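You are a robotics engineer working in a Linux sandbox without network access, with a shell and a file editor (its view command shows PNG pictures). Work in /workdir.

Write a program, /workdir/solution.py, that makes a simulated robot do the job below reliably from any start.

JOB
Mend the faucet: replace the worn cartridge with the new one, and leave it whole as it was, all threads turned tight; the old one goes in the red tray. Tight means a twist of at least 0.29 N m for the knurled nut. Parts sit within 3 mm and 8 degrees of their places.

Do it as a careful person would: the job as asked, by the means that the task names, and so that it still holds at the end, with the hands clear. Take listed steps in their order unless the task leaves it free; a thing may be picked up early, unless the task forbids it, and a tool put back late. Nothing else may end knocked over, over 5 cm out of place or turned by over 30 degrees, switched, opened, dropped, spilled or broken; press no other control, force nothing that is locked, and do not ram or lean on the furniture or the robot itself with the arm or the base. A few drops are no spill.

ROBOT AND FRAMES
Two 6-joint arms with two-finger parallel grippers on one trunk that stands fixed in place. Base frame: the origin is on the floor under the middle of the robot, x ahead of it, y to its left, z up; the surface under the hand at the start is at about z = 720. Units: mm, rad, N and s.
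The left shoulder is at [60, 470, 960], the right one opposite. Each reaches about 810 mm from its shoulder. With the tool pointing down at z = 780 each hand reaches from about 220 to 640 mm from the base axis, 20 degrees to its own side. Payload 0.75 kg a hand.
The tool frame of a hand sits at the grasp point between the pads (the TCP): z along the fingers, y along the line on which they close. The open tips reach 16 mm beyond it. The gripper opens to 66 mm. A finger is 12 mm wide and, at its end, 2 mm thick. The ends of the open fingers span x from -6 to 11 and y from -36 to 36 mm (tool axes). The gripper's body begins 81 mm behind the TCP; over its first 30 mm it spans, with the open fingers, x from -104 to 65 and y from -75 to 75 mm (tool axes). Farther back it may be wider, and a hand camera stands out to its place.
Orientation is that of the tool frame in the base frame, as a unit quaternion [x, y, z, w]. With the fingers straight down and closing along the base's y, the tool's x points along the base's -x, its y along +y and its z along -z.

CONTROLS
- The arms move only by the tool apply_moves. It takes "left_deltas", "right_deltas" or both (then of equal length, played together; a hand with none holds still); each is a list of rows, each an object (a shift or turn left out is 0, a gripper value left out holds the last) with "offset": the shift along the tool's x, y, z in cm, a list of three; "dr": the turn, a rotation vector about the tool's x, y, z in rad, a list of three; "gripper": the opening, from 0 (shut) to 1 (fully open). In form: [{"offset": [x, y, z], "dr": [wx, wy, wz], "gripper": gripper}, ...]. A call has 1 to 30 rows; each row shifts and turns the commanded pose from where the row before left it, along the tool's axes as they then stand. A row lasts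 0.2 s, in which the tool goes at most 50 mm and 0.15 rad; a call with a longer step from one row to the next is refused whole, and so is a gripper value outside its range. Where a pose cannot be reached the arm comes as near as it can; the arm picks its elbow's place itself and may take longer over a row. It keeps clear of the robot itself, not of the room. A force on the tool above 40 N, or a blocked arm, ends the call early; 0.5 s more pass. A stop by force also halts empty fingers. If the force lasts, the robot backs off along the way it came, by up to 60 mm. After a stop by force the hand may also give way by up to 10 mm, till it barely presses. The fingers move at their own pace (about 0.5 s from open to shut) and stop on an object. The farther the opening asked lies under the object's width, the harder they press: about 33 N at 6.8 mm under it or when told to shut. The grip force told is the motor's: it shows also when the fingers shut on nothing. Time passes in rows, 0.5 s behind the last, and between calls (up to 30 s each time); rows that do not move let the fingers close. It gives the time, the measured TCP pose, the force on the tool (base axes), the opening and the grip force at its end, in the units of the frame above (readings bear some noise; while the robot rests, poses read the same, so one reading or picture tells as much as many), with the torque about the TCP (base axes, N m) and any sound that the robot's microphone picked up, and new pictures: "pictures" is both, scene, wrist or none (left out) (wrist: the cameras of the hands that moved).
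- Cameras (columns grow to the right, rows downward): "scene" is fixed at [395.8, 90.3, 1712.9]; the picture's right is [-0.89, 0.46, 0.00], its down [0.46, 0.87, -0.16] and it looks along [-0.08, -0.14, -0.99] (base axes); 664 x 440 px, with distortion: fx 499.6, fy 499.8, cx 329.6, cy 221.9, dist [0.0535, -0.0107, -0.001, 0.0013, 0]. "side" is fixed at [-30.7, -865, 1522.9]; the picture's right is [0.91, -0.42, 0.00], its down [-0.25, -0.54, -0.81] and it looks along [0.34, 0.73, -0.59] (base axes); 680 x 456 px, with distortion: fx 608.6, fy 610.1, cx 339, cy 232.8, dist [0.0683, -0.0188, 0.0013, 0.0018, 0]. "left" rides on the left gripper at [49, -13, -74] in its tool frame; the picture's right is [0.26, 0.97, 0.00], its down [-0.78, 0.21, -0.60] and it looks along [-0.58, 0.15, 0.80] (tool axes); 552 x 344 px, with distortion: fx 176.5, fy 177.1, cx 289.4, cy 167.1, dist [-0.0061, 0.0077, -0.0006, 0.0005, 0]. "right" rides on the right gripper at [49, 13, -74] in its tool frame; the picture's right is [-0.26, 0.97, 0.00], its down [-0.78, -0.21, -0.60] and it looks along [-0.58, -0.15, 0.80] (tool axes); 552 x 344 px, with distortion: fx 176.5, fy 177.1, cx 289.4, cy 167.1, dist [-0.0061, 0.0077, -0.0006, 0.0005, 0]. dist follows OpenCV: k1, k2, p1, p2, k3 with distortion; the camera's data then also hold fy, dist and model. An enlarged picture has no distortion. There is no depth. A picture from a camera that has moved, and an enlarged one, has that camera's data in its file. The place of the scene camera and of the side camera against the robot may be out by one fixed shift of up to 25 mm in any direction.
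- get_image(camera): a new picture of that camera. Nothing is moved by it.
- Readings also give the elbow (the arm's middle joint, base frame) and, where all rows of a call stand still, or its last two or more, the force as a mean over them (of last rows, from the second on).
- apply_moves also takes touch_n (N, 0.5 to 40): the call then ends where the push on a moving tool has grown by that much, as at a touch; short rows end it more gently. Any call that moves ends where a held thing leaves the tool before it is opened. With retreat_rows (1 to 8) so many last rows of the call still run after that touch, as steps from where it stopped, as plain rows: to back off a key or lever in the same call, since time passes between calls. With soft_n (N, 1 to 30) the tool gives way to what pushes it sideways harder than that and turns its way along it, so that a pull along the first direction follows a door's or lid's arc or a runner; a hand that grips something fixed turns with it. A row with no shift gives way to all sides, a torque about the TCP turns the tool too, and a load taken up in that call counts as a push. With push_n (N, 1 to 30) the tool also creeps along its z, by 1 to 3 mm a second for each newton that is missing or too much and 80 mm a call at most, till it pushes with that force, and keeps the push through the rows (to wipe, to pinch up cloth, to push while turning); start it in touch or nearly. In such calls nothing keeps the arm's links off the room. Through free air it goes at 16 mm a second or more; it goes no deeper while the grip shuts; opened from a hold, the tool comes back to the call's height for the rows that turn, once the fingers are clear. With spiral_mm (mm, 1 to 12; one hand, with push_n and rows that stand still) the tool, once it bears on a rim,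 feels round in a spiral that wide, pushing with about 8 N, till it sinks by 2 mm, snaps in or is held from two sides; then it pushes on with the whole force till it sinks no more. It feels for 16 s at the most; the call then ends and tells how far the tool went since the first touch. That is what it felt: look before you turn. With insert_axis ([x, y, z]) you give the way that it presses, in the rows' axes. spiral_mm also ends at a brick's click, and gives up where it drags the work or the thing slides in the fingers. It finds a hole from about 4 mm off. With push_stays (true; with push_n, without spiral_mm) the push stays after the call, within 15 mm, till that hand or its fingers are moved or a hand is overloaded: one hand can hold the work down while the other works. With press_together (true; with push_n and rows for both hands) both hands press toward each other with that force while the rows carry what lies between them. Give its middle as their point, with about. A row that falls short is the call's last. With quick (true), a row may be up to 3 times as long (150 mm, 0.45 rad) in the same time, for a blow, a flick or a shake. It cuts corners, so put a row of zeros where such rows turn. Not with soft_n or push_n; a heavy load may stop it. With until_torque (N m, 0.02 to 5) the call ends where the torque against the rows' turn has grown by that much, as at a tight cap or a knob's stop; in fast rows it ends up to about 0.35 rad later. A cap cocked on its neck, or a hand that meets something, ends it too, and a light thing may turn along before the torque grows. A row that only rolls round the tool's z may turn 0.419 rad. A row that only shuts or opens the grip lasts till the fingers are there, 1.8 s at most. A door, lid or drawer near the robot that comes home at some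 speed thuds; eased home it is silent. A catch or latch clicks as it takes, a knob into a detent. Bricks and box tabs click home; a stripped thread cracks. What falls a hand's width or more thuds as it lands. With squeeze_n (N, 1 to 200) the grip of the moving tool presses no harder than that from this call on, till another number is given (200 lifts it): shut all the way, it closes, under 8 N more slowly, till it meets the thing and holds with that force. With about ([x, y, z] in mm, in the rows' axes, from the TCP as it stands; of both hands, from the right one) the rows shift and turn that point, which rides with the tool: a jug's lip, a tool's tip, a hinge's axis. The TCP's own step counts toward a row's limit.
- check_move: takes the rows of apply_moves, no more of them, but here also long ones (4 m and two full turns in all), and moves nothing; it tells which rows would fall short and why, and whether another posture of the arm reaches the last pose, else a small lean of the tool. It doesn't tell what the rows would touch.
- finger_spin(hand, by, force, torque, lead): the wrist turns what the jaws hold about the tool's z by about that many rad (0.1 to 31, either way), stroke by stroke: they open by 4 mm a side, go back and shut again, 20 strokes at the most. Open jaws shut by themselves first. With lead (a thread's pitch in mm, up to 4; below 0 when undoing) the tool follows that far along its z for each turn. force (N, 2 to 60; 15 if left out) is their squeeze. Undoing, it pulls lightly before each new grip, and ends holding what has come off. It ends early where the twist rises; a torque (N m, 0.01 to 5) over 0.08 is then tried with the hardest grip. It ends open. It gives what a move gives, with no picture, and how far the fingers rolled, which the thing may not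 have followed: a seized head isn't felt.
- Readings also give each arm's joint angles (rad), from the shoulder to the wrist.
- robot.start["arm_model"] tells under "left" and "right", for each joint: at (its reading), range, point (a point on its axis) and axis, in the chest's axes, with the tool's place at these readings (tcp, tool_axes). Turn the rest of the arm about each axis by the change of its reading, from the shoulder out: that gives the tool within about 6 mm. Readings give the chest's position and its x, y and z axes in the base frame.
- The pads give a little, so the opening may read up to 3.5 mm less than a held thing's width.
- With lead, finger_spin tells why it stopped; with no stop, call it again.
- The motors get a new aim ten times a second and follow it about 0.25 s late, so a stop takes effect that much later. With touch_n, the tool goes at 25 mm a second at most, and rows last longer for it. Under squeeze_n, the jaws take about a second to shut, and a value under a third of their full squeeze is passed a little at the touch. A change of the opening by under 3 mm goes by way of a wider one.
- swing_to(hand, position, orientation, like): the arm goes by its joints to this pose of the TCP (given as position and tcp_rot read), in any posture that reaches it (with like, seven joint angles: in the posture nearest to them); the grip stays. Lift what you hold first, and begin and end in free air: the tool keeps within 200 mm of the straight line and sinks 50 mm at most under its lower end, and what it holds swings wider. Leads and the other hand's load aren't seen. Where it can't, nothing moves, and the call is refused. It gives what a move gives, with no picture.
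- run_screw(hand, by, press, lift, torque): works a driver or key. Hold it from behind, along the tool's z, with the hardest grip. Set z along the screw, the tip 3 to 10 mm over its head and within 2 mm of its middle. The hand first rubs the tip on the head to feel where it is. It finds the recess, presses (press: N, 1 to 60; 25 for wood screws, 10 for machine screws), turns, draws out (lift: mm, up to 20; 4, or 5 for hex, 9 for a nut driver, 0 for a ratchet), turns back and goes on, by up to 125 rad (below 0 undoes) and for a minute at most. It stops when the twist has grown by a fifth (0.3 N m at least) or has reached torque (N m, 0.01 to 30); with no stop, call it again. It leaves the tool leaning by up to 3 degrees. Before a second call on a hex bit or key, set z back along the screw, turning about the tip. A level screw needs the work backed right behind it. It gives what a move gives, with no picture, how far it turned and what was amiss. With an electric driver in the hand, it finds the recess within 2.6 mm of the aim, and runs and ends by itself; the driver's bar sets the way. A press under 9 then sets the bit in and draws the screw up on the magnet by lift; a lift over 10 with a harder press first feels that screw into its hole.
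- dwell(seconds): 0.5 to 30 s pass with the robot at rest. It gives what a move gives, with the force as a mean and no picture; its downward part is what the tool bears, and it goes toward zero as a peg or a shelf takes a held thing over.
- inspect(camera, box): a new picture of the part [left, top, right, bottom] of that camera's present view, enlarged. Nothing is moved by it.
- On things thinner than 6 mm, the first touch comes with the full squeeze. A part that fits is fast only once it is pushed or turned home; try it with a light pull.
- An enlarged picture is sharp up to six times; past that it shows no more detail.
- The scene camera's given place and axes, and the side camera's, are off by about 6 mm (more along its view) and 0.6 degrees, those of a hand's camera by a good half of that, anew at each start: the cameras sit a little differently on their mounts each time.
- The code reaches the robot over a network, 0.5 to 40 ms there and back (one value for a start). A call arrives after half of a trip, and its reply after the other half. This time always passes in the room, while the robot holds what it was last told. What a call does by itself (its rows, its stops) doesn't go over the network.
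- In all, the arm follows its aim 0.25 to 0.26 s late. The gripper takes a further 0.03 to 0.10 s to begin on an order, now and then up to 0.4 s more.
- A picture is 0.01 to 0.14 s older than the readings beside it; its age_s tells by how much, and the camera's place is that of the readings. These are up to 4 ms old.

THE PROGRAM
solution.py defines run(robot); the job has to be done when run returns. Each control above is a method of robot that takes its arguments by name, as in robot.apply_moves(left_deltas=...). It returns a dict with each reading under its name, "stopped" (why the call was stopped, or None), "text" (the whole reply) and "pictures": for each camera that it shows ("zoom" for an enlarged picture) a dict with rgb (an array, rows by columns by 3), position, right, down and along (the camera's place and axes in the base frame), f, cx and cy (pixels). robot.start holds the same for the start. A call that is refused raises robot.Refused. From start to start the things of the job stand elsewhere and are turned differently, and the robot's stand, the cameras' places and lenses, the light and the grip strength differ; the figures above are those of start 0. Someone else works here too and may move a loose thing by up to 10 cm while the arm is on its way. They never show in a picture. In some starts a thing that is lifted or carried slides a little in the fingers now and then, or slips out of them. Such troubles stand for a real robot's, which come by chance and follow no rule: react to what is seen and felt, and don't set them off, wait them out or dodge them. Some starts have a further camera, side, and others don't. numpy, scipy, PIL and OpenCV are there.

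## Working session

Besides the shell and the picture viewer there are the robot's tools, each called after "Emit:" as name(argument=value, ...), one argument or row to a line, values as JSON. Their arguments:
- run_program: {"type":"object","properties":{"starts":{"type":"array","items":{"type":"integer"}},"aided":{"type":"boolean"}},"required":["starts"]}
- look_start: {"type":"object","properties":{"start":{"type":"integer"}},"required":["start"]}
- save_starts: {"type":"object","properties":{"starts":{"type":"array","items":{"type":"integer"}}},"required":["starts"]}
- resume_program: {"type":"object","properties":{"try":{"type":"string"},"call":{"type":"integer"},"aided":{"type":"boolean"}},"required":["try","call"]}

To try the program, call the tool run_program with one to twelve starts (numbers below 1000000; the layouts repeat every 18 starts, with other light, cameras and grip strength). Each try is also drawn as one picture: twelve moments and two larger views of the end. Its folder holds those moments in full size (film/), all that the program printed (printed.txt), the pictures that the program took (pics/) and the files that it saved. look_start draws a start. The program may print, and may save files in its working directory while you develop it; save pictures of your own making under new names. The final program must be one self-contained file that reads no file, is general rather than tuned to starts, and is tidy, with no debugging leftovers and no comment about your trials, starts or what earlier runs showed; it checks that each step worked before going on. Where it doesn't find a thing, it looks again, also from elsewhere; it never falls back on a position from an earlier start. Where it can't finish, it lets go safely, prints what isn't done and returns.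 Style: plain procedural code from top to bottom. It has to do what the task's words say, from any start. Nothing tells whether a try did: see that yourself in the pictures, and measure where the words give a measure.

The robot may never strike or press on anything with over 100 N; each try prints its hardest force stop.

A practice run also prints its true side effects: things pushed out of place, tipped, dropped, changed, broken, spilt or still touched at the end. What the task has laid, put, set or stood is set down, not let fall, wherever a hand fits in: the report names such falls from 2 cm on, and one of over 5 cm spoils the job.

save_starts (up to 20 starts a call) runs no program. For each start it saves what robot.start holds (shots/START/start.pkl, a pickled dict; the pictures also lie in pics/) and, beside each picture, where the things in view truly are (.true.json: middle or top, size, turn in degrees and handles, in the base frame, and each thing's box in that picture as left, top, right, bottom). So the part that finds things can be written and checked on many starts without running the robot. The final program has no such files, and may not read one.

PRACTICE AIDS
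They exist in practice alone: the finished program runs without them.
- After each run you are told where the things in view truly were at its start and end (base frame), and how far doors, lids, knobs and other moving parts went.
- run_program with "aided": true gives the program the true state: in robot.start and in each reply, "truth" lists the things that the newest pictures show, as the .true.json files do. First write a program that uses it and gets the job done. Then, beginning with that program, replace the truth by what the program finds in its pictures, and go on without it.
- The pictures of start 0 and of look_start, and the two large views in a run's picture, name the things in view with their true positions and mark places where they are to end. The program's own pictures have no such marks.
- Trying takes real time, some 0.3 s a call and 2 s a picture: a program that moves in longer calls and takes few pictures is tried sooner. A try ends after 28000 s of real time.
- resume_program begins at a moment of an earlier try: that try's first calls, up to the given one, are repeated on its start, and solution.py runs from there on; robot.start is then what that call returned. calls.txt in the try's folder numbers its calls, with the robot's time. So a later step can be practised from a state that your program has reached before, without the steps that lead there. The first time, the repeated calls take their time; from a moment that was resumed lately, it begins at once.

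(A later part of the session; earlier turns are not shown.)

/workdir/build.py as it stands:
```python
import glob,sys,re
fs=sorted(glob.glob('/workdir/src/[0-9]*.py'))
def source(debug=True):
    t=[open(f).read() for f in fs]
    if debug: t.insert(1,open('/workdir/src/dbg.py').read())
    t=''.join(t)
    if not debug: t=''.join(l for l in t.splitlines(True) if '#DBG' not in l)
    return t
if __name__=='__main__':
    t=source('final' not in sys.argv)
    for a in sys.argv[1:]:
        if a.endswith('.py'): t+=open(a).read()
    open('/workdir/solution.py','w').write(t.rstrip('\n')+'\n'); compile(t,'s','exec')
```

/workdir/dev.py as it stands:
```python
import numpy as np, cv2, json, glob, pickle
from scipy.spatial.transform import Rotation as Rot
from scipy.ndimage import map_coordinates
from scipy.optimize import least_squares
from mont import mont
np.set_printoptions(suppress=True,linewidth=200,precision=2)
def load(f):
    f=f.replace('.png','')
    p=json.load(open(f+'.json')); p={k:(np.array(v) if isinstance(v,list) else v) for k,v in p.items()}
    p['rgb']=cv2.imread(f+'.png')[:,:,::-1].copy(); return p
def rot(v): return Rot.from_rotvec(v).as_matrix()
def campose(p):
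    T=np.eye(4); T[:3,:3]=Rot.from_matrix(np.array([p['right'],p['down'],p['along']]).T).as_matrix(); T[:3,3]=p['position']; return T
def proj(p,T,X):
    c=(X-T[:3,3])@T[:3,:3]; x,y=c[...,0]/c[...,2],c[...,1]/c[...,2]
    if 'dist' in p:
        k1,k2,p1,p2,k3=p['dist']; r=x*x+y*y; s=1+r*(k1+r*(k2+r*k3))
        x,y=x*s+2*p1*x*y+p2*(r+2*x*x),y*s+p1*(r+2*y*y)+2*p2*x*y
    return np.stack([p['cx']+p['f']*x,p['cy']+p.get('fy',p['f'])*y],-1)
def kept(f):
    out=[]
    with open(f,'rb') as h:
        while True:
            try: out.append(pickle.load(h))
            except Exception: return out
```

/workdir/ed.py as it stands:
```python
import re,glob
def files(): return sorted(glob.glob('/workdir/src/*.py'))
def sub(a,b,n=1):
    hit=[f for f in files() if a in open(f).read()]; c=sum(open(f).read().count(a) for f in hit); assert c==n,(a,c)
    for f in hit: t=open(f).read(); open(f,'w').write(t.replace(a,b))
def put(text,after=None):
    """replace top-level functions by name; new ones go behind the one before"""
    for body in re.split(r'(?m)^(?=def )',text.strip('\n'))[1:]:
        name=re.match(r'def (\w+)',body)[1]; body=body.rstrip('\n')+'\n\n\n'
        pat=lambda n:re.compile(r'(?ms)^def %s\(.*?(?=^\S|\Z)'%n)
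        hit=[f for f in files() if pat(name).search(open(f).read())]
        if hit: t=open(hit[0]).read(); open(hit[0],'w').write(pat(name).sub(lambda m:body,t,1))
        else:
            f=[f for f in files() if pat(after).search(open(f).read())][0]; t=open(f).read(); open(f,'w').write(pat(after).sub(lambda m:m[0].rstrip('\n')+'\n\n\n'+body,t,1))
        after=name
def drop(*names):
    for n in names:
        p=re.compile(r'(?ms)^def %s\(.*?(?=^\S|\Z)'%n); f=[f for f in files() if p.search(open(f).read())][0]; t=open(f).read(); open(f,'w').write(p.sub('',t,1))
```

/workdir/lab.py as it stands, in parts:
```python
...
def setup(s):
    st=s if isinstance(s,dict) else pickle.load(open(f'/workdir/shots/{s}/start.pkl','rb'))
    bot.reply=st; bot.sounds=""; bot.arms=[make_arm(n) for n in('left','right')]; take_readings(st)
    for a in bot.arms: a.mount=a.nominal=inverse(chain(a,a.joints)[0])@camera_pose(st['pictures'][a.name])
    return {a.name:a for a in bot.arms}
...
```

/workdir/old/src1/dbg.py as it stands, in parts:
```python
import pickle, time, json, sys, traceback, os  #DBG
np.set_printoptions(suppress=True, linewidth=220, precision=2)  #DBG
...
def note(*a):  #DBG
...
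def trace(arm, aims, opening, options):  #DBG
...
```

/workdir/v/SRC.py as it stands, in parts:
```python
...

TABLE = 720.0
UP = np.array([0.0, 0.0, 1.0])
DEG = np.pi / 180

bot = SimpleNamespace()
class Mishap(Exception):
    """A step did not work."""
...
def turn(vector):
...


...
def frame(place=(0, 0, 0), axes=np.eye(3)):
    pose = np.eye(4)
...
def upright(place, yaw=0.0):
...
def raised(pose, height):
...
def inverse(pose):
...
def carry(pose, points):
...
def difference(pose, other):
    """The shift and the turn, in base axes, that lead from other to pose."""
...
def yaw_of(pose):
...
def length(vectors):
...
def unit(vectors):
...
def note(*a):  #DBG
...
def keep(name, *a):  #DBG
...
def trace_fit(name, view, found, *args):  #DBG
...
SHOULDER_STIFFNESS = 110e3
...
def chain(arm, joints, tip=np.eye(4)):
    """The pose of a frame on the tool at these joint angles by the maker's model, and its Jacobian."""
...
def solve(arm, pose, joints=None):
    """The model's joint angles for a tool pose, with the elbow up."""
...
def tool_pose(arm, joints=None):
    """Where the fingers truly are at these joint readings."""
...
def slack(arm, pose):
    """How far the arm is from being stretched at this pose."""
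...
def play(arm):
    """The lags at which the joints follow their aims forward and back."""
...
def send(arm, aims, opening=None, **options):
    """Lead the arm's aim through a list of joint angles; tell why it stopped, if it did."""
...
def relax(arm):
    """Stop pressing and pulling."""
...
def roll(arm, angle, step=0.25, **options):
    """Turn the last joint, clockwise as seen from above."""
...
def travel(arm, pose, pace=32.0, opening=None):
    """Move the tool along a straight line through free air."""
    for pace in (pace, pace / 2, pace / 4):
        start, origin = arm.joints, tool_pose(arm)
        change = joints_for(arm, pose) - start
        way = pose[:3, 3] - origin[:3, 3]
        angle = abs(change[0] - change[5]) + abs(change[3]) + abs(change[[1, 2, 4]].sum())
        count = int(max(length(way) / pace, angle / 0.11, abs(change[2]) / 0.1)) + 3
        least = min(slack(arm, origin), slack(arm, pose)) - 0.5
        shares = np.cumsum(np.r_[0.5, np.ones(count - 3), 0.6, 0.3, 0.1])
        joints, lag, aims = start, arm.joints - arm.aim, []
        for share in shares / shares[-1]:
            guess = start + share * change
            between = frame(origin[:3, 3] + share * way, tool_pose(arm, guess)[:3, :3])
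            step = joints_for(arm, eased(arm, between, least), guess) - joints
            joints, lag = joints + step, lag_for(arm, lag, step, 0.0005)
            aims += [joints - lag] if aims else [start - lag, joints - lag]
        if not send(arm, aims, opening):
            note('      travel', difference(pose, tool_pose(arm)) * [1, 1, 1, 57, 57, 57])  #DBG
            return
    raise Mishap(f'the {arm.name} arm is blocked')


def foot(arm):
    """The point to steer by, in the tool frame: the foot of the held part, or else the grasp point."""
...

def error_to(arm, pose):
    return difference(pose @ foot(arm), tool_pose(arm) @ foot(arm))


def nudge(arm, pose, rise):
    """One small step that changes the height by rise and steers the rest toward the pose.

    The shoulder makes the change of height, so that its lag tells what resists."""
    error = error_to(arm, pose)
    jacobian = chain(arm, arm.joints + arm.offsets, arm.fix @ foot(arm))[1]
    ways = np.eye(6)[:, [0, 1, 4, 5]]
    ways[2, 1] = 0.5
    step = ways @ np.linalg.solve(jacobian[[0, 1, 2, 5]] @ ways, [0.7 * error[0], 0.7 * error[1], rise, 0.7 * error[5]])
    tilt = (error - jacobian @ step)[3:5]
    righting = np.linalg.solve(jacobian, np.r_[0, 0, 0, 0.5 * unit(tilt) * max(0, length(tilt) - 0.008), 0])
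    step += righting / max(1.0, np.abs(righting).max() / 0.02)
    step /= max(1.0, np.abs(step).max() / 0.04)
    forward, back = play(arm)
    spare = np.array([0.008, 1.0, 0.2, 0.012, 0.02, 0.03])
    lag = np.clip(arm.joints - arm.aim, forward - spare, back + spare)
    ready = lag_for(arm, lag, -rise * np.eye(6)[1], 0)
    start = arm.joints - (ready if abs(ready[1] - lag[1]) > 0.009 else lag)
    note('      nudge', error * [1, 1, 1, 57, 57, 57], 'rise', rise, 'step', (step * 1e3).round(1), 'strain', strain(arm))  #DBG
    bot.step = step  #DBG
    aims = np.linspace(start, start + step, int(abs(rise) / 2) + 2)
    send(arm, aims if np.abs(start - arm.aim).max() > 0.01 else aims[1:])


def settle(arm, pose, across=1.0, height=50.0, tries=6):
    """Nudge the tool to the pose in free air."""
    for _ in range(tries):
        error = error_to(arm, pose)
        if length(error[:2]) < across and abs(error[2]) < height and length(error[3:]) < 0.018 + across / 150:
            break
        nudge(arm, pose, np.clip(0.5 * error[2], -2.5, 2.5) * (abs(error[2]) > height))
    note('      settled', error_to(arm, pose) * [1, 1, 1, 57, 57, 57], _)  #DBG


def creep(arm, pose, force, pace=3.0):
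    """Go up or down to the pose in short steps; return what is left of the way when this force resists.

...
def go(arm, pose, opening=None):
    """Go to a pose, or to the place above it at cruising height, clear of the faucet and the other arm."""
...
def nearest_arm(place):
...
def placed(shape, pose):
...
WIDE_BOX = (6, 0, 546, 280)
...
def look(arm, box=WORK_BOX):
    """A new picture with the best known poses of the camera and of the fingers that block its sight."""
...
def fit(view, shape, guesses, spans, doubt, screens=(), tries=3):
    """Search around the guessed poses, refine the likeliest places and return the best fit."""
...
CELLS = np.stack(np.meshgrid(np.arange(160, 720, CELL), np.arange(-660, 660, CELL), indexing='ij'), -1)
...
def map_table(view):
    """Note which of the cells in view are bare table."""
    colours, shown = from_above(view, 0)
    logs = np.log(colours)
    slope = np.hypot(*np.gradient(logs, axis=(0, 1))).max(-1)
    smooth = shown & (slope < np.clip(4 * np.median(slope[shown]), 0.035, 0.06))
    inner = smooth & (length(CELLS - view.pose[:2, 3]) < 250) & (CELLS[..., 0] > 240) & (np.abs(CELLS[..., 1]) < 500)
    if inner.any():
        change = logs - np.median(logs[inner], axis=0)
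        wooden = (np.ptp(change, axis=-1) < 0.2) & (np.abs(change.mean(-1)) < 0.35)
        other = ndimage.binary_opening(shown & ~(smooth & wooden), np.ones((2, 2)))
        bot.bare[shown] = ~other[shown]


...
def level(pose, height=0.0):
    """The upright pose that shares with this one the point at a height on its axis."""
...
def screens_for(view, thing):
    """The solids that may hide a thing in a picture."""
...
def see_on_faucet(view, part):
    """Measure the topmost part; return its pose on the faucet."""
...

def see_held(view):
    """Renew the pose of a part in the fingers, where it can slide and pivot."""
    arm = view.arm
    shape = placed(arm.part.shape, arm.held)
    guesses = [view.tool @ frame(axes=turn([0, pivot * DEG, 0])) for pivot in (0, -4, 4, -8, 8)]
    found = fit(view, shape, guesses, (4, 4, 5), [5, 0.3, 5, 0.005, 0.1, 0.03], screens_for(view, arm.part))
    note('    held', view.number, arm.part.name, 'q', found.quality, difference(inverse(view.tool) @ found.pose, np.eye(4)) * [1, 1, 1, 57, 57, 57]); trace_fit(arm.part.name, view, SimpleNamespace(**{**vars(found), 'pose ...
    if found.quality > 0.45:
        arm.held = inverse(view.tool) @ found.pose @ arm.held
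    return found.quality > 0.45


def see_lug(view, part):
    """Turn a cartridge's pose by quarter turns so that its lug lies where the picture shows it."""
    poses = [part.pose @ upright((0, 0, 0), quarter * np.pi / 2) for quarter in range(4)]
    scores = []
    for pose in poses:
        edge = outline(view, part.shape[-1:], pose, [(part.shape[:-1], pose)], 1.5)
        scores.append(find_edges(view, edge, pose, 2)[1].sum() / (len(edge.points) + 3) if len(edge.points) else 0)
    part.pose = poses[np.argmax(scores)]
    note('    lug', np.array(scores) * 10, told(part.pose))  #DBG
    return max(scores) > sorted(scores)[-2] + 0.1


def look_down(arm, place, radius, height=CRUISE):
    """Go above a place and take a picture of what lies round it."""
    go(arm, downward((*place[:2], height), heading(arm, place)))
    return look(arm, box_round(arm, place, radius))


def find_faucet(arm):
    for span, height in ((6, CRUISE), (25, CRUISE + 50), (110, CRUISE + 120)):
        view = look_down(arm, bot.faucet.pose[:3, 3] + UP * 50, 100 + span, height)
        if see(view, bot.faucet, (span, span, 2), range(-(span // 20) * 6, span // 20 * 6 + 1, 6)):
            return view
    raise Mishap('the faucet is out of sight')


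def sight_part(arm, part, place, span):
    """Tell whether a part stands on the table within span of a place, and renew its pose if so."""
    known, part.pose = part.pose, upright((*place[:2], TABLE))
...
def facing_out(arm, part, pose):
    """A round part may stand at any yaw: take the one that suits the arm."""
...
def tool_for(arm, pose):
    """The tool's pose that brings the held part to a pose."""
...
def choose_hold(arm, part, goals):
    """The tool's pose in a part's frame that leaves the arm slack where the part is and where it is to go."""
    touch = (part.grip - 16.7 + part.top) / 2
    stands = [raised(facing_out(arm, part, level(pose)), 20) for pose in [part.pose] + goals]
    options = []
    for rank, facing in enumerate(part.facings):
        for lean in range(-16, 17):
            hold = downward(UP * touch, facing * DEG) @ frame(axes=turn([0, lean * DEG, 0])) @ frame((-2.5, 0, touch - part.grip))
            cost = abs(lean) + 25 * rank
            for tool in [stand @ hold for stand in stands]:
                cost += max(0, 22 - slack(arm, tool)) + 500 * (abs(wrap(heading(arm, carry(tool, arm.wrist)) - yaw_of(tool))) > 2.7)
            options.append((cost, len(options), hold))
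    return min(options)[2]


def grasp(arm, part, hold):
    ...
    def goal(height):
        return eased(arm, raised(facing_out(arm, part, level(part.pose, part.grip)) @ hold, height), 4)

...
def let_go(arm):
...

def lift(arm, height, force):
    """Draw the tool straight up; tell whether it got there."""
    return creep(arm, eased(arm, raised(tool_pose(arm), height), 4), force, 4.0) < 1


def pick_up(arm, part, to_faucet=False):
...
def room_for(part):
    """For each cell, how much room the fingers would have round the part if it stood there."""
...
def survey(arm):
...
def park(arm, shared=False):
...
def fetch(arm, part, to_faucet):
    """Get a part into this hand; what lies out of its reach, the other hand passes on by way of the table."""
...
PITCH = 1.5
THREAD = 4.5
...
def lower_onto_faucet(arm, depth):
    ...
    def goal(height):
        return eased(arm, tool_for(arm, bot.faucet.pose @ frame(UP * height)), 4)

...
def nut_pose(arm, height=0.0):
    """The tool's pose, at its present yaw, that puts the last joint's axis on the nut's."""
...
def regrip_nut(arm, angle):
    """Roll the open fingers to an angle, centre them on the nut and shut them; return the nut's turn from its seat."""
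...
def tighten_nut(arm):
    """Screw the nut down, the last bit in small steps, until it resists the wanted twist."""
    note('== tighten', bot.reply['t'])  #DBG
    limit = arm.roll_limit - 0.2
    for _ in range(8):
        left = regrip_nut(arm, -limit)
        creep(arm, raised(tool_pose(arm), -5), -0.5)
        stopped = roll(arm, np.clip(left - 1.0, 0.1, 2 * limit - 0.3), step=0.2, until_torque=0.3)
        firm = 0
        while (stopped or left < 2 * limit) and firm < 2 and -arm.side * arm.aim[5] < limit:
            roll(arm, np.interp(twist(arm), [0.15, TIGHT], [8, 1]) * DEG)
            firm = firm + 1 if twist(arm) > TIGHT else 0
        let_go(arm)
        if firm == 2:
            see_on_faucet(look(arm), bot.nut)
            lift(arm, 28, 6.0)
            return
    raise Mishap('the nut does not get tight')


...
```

```bash
cd /workdir && cat > d6.py <<'EOF'
from lab import *
import sys
from plot import *
D=[];U=[]
for d in sorted(glob.glob('runs/02[1-3]_*')):
    A=setup(kept(d+'/start.pkl')[0][0]); M=kept(d+'/moves.pkl')
    for t,h,n,before,q,aim,F,step,stack in M:
        if 'nudge' not in stack or 'creep' not in stack: continue
        a=A[h]; P,J=chain(a,q); dz=P[2,3]-chain(a,before[0])[0][2,3]; az=chain(a,aim)[0][2,3]-chain(a,before[1])[0][2,3]
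        out=length((P[:3,3]-a.shoulder)[:2]); lag=(q-aim)*1e3
        row=[q[2],out,lag[1],lag[2],lag[4],J[2,2]/J[2,1],P[2,3]-chain(a,aim)[0][2,3]]
        if dz<-1.2 and az<0 and dz/az>0.8: D.append(row)
        if dz>1.5 and az>0 and 0.8<dz/az<1.5: U.append(row)
for name,X in (('down',np.array(D)),('up',np.array(U))):
    print(name)
    for lo,hi in ((0,.45),(.45,.55),(.55,.7),(.7,.9),(.9,1.2),(1.2,1.6),(1.6,2.6)):
        x=X[(X[:,0]>lo)&(X[:,0]<=hi)]
        if len(x)<4: continue
        p=lambda v:np.percentile(v,[2,50,98]).round(1)
        print(lo,len(x),'out',x[:,1].mean().round(),'k',x[:,5].mean().round(2),'l2',p(x[:,2]),'l3',p(x[:,3]),'l2+.25',p(x[:,2]+.25*x[:,3]),'l2+.5l3',p(x[:,2]+.5*x[:,3]),'l2-l5',p(x[:,2]-x[:,4]),'z',p(x[:,6]))
EOF
python3 d6.py; cat plot.py
```

```text
import numpy as np,cv2
def plot(series,w=500,h=300,title=''):
    im=np.full((h,w,3),255,np.uint8)
    X=np.concatenate([s[0] for s in series]);Y=np.concatenate([s[1] for s in series])
    x0,x1,y0,y1=X.min(),X.max()+1e-9,Y.min(),Y.max()+1e-9
    C=[(200,0,0),(0,0,220),(0,150,0),(150,0,150),(0,140,200),(120,120,0),(0,0,0)]
    if y0<0<y1: yy=int(h-15-(0-y0)/(y1-y0)*(h-30)); cv2.line(im,(0,yy),(w,yy),(200,200,200))
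    for k,(x,y) in enumerate(series):
        P=np.c_[10+(np.array(x)-x0)/(x1-x0)*(w-20),h-15-(np.array(y)-y0)/(y1-y0)*(h-30)].astype(int)
        cv2.polylines(im,[P],False,C[k%7],1,cv2.LINE_AA)
        for p in P: cv2.circle(im,tuple(p),1,C[k%7],-1)
    cv2.putText(im,f'{title} x[{x0:.3g},{x1:.3g}] y[{y0:.3g},{y1:.3g}]',(5,12),0,.42,(0,0,0)); cv2.rectangle(im,(0,0),(w-1,h-1),(0,0,0)); return imTraceback (most recent call last):
  File "/workdir/d6.py", line 6, in <module>
    A=setup(kept(d+'/start.pkl')[0][0]); M=kept(d+'/moves.pkl')
                                           ~~~~^^^^^^^^^^^^^^^^
  File "/workdir/dev.py", line 22, in kept
    with open(f,'rb') as h:
         ~~~~^^^^^^^^
FileNotFoundError: [Errno 2] No such file or directory: 'runs/022_start16/moves.pkl'
```

```bash
cd /workdir && sed -i "s/02\[1-3\]/023/" d6.py && python3 d6.py
```

```text
down
0 7 out 583.0 k 0.51 l2 [ 6.8 14.5 22.2] l3 [-19.5   0.4  16.3] l2+.25 [10.2 15.8 17.7] l2+.5l3 [12.3 14.3 19.4] l2-l5 [ 5.3 11.1 18.8] z [-11.3  -8.5  -7. ]
0.55 6 out 578.0 k 0.51 l2 [ 1.1  4.7 19.2] l3 [-2.1  5.1 15.4] l2+.25 [ 2.9  7.  18.7] l2+.5l3 [ 4.7  9.6 18.1] l2-l5 [ 6.8 10.6 14.1] z [-10.5  -5.8  -2.8]
0.7 37 out 581.0 k 0.53 l2 [-0.9  7.3 14.8] l3 [-7.4  6.1 16.6] l2+.25 [-0.1  9.5 13.4] l2+.5l3 [-0.9 11.3 15. ] l2-l5 [-0.5  7.2 12.5] z [-9.  -6.7  0.5]
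0.9 43 out 547.0 k 0.54 l2 [-0.7  7.9 11.9] l3 [-7.3  0.1 13.2] l2+.25 [ 2.4  7.8 11.5] l2+.5l3 [ 4.4  7.5 12.2] l2-l5 [-4.   5.2 13.3] z [-6.7 -4.2 -2.4]
1.2 137 out 498.0 k 0.54 l2 [ 0.3  5.6 10.3] l3 [-7.7  0.7 11.8] l2+.25 [ 1.4  5.4 10.2] l2+.5l3 [ 1.7  5.2 11.4] l2-l5 [-4.   1.3 10.3] z [-5.7 -2.6 -0.9]
1.6 109 out 356.0 k 0.49 l2 [-3.8  1.9  8. ] l3 [-8.7 -0.3  8.6] l2+.25 [-2.9  2.1  7.5] l2+.5l3 [-4.1  2.   8. ] l2-l5 [-11.8  -1.3   5.3] z [-3.1 -0.7  1.1]
up
0.7 47 out 583.0 k 0.54 l2 [48.2 56.  62.7] l3 [-4.6  9.  20.2] l2+.25 [52.2 58.7 63.6] l2+.5l3 [53.8 60.8 65.8] l2-l5 [40.6 59.3 67.1] z [-39.5 -35.6 -31.8]
0.9 31 out 555.0 k 0.54 l2 [47.6 54.3 59.4] l3 [ 1.8  8.  17.2] l2+.25 [50.4 55.5 60.4] l2+.5l3 [53.2 58.4 61.5] l2-l5 [50.1 56.7 64.8] z [-34.5 -32.8 -29.9]
1.2 77 out 495.0 k 0.55 l2 [44.1 50.  56.4] l3 [ 2.7  9.9 21.1] l2+.25 [47.4 52.9 57.7] l2+.5l3 [50.2 55.5 59.2] l2-l5 [45.3 53.4 63.6] z [-30.9 -27.5 -24.5]
1.6 76 out 355.0 k 0.5 l2 [27.5 37.8 45.4] l3 [ 2.1  8.7 14.6] l2+.25 [29.2 40.2 47.5] l2+.5l3 [30.6 42.5 49.8] l2-l5 [31.1 43.  52.2] z [-22.4 -15.1  -8.4]
```

```bash
cd /workdir && rm -rf old/src3 && cp -r src old/src3 && cat > e1.py <<'EOF'
from ed import *
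put('''
def eased(arm, pose, least=28.0):
    """The pose, leant outward about the point to steer by as far as it takes to leave the arm some slack."""
    pivot = (pose @ foot(arm))[:3, 3]
    lean = frame(pivot, turn(unit(np.cross(pivot - arm.shoulder, UP)) * 0.25 * DEG)) @ frame(-pivot)
    for _ in range(200):
        if slack(arm, pose) >= least:
            return pose
        pose = lean @ pose
    raise Mishap(f'the {arm.name} arm does not reach that far')
''')
put('''
def sag(arm):
    """How far the tool hangs below its aim, as an angle at the shoulder: now, on a free way down and on one up."""
    lag = arm.joints - arm.aim
    return lag[1] + lag[2] / 2, 0.002 + 4.5e-5 * max(0.0, arm.out - 400), 0.012 + 8e-5 * arm.out


def strain(arm):
    """How hard the tool pulls upward at the least; below zero, how hard it presses down."""
    now, down, up = sag(arm)
    return (now - np.clip(now, down - 0.009, up + 0.008)) * SHOULDER_STIFFNESS / arm.out
''', 'lag_for')
put('''
def error_to(arm, pose):
    """The shift and turn to a pose, which leans as far as the reach asks for it at the present height."""
    now = tool_pose(arm) @ foot(arm)
    rise = (pose @ foot(arm) - now)[2, 3]
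    return difference(raised(eased(arm, raised(pose, -rise), 4), rise) @ foot(arm), now)


def nudge(arm, pose, rise):
    """One small step that changes the height by rise and steers the rest toward the pose."""
    error = error_to(arm, pose)
    jacobian = chain(arm, arm.joints + arm.offsets, arm.fix @ foot(arm))[1]
    ways = np.eye(6)[:, [0, 1, 4, 5]]
    ways[2, 1] = 0.5
    step = ways @ np.linalg.solve(jacobian[[0, 1, 2, 5]] @ ways, [0.7 * error[0], 0.7 * error[1], rise, 0.7 * error[5]])
    tilt = (error - jacobian @ step)[3:5]
    righting = np.linalg.solve(jacobian, np.r_[0, 0, 0, 0.5 * unit(tilt) * max(0, length(tilt) - 0.008), 0])
    step += righting / max(1.0, np.abs(righting).max() / 0.02)
    step /= max(1.0, np.abs(step).max() / 0.04)
    forward, back = play(arm)
    spare = np.array([0.008, 1.0, 0.2, 0.012, 0.02, 0.03])
    start = arm.joints - np.clip(arm.joints - arm.aim, forward - spare, back + spare)
    now, down, up = sag(arm)
    idle = up - now if rise > 0 else now - down
    if idle > 0.013:
        start[1] -= np.sign(rise) * (idle - 0.003)
    note('      nudge', error * [1, 1, 1, 57, 57, 57], 'rise', rise, 'step', (step * 1e3).round(1), 'strain', strain(arm))  #DBG
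    bot.step = step  #DBG
    aims = np.linspace(start, start + step, int(abs(rise) / 2) + 2)
    send(arm, aims if np.abs(start - arm.aim).max() > 0.01 else aims[1:])


def creep(arm, pose, force, pace=3.0):
    """Go up or down to the pose in short steps; return what is left of the way when this force resists.

    A force above zero is a pull, on a way up; one below zero is a push, on a way down."""
    way, left = np.sign(force), np.inf
    for _ in range(70):
        before, left = left, way * error_to(arm, pose)[2]
        if left < 1.0 or strain(arm) / force > 1:
            break
        now, down, up = sag(arm)
        if before - left < 0.2 * pace and not down - 0.004 < now < up + 0.004:
            send(arm, [arm.aim - np.eye(6)[1] * way * pace / arm.out])
        else:
            nudge(arm, pose, way * min(pace, 0.7 * left + 0.7))
    note('      crept', error_to(arm, pose) * [1, 1, 1, 57, 57, 57], 'strain', strain(arm))  #DBG
    return left
''')
put('''
def lift(arm, height, force):
    """Draw the tool straight up; tell whether it got there."""
    return creep(arm, raised(tool_pose(arm), height), force, 4.0) < 1
''')
sub("cost += max(0, 22 - slack(arm, tool))","cost += max(0, 28 - slack(arm, tool))")
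sub("return eased(arm, raised(facing_out(arm, part, level(part.pose, part.grip)) @ hold, height), 4)","return raised(facing_out(arm, part, level(part.pose, part.grip)) @ hold, height)")
sub("return eased(arm, tool_for(arm, bot.faucet.pose @ frame(UP * height)), 4)","return tool_for(arm, bot.faucet.pose @ frame(UP * height))")
sub('''    for pace in (pace, pace / 2, pace / 4):
''','''    pose = eased(arm, pose, 10)
    for pace in (pace, pace / 2, pace / 4):
''')
sub("np.clip(4 * np.median(slope[shown]), 0.035, 0.06)","np.clip(4 * np.median(slope[shown]), 0.05, 0.07)")
sub("(np.abs(change.mean(-1)) < 0.35)","(np.abs(change.mean(-1)) < 0.55)")
put('''
def see_held(view):
    """Renew the pose of a part in the fingers, where it can slide and pivot."""
    arm = view.arm
    shape, results = placed(arm.part.shape, arm.held), []
    for span in (4, 12):
        guesses = [view.tool @ frame(axes=turn([0, pivot * DEG, 0])) for pivot in range(-2 * span, 2 * span + 1, 4)]
        results.append(fit(view, shape, guesses, (span, 2.5, span + 1), [5, 0.3, 5, 0.005, 0.1, 0.03],
                           screens_for(view, arm.part), span))
        found = max(results, key=lambda result: result.quality)
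        note('    held', view.number, arm.part.name, 'q', found.quality, difference(inverse(view.tool) @ found.pose, np.eye(4)) * [1, 1, 1, 57, 57, 57], 'span', span); trace_fit(arm.part.name, view, SimpleNamespace(**{**vars(found), 'pose': found.pose @ arm.held, 'edge': SimpleNamespace(**{**vars(found.edge), 'points': carry(inverse(arm.held), found.edge.points)})}), [view.tool @ arm.held], 'held', screens_for(view, arm.part))  #DBG
        if found.quality > 0.7:
            break
    if found.quality > 0.5:
        arm.held = inverse(view.tool) @ found.pose @ arm.held
    return found.quality > 0.5


def free_spot(arm, shared):
    """Carry the held part to a bare place, which both arms reach if it is shared and only this one if not."""
    own, other = [length(CELLS - each.shoulder[:2]) for each in sorted(bot.arms, key=lambda each: each is not arm)]
    allowed = (np.maximum(own, other) < 565) if shared else (own > 270) & (own < 520) & (other > 625)
    allowed &= CELLS[..., 0] > PLATFORM + (95 if arm.part.grip < 50 else 55)
    effort = np.maximum(own, other) if shared else length(CELLS - bot.faucet.pose[:2, 3]) + 8 * np.maximum(0, own - 470)
    for _ in range(6):
        room = room_for(arm.part)
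        merit = np.where(allowed & (room > 42), np.minimum(room, 80) - 0.08 * effort, -np.inf)
        cell = np.unravel_index(merit.argmax(), room.shape)
        note('   spot', CELLS[cell], room[cell]); keep('bare', bot.bare.copy(), room, CELLS[cell])  #DBG
        if not allowed[cell]:
            survey(arm)
            continue
        spot = upright((*CELLS[cell], TABLE), yaw_of(bot.faucet.pose))
        go(arm, tool_for(arm, raised(spot, 220)))
        map_table(look(arm, WIDE_BOX))
        if room_for(arm.part)[cell] > max(40, min(room[cell], 80) - 15):
            return spot
    raise Mishap(f'there is no free place for the {arm.part.name}')


def roll_to(arm, angle):
    """Roll the last joint to an angle, counted clockwise from the middle of its range."""
    for step in (0.25, 0.15, 0.1):
        if not roll(arm, angle + arm.side * arm.aim[5], step):
            return
    raise Mishap(f'the {arm.name} hand is blocked')


def undo_nut(arm):
    """Unscrew the nut, no farther than it takes, and end holding it."""
    limit = arm.roll_limit - 0.2
    travel(arm, nut_pose(arm, 45), 16, 62)
    see_on_faucet(look(arm), bot.nut)
    settle(arm, nut_pose(arm, 35), 2.5)
    creep(arm, nut_pose(arm, 4), -2.0, 6.0)
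    for _ in range(8):
        free = limit - max(0.0, THREAD / PITCH * 2 * np.pi - regrip_nut(arm, limit)) - 1.2
        for angle in np.arange(free, -limit, -0.8):
            roll_to(arm, angle)
            if lift(arm, 6, 3.0):
                return
            relax(arm)
        if free <= -limit:
            roll_to(arm, -limit)
        let_go(arm)
    raise Mishap('the nut does not come off')


def take_off(part):
    arm = nearest_arm(bot.faucet.pose[:3, 3])
    fetch(arm, part, False)
    park(arm)
''')
sub('''        stopped = roll(arm, np.clip(left - 1.0, 0.1, 2 * limit - 0.3), step=0.2, until_torque=0.3)
        firm = 0
        while (stopped or left''','''        stopped = roll(arm, np.clip(left - 1.0, 0.1, 2 * limit - 0.3), step=0.2, until_torque=0.3)
        firm = 0
        while ('torque' in (stopped or '') or left''')
sub('TABLE = 720.0\n','TABLE = 720.0\nPLATFORM = 190.0\n')
EOF
python3 e1.py && python3 build.py && grep -h "STOP" runs/02[03]_*/log.txt | sed -E 's/.*STOP//; s/[0-9.]+/N/g' | cut -c1-230 | sort | uniq -c
```

```text
     15  stopped in row N (left hand): the force on the tool passed its limit at N N (the readings are from after the stop); the commanded pose is now the measured one {'stops so far': 'N, the hardest at N N', 'stopped in row N (left hand
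      1  stopped in row N (left hand): the torque grew by the amount asked; the commanded pose is now the measured one {'stopped in row N (left hand)': 'the torque grew by the amount asked; the commanded pose is now the measured one'}
     10  stopped in row N (right hand): the force on the tool passed its limit at N N (the readings are from after the stop); the commanded pose is now the measured one {'stops so far': 'N, the hardest at N N', 'stopped in row N (right ha
      1  stopped in row N (right hand): the held thing left the tool; the commanded pose is now the measured one {'stopped in row N (right hand)': 'the held thing left the tool; the commanded pose is now the measured one'}
      2  stopped in row N (right hand): the torque grew by the amount asked; the commanded pose is now the measured one {'stopped in row N (right hand)': 'the torque grew by the amount asked; the commanded pose is now the measured one'}
```

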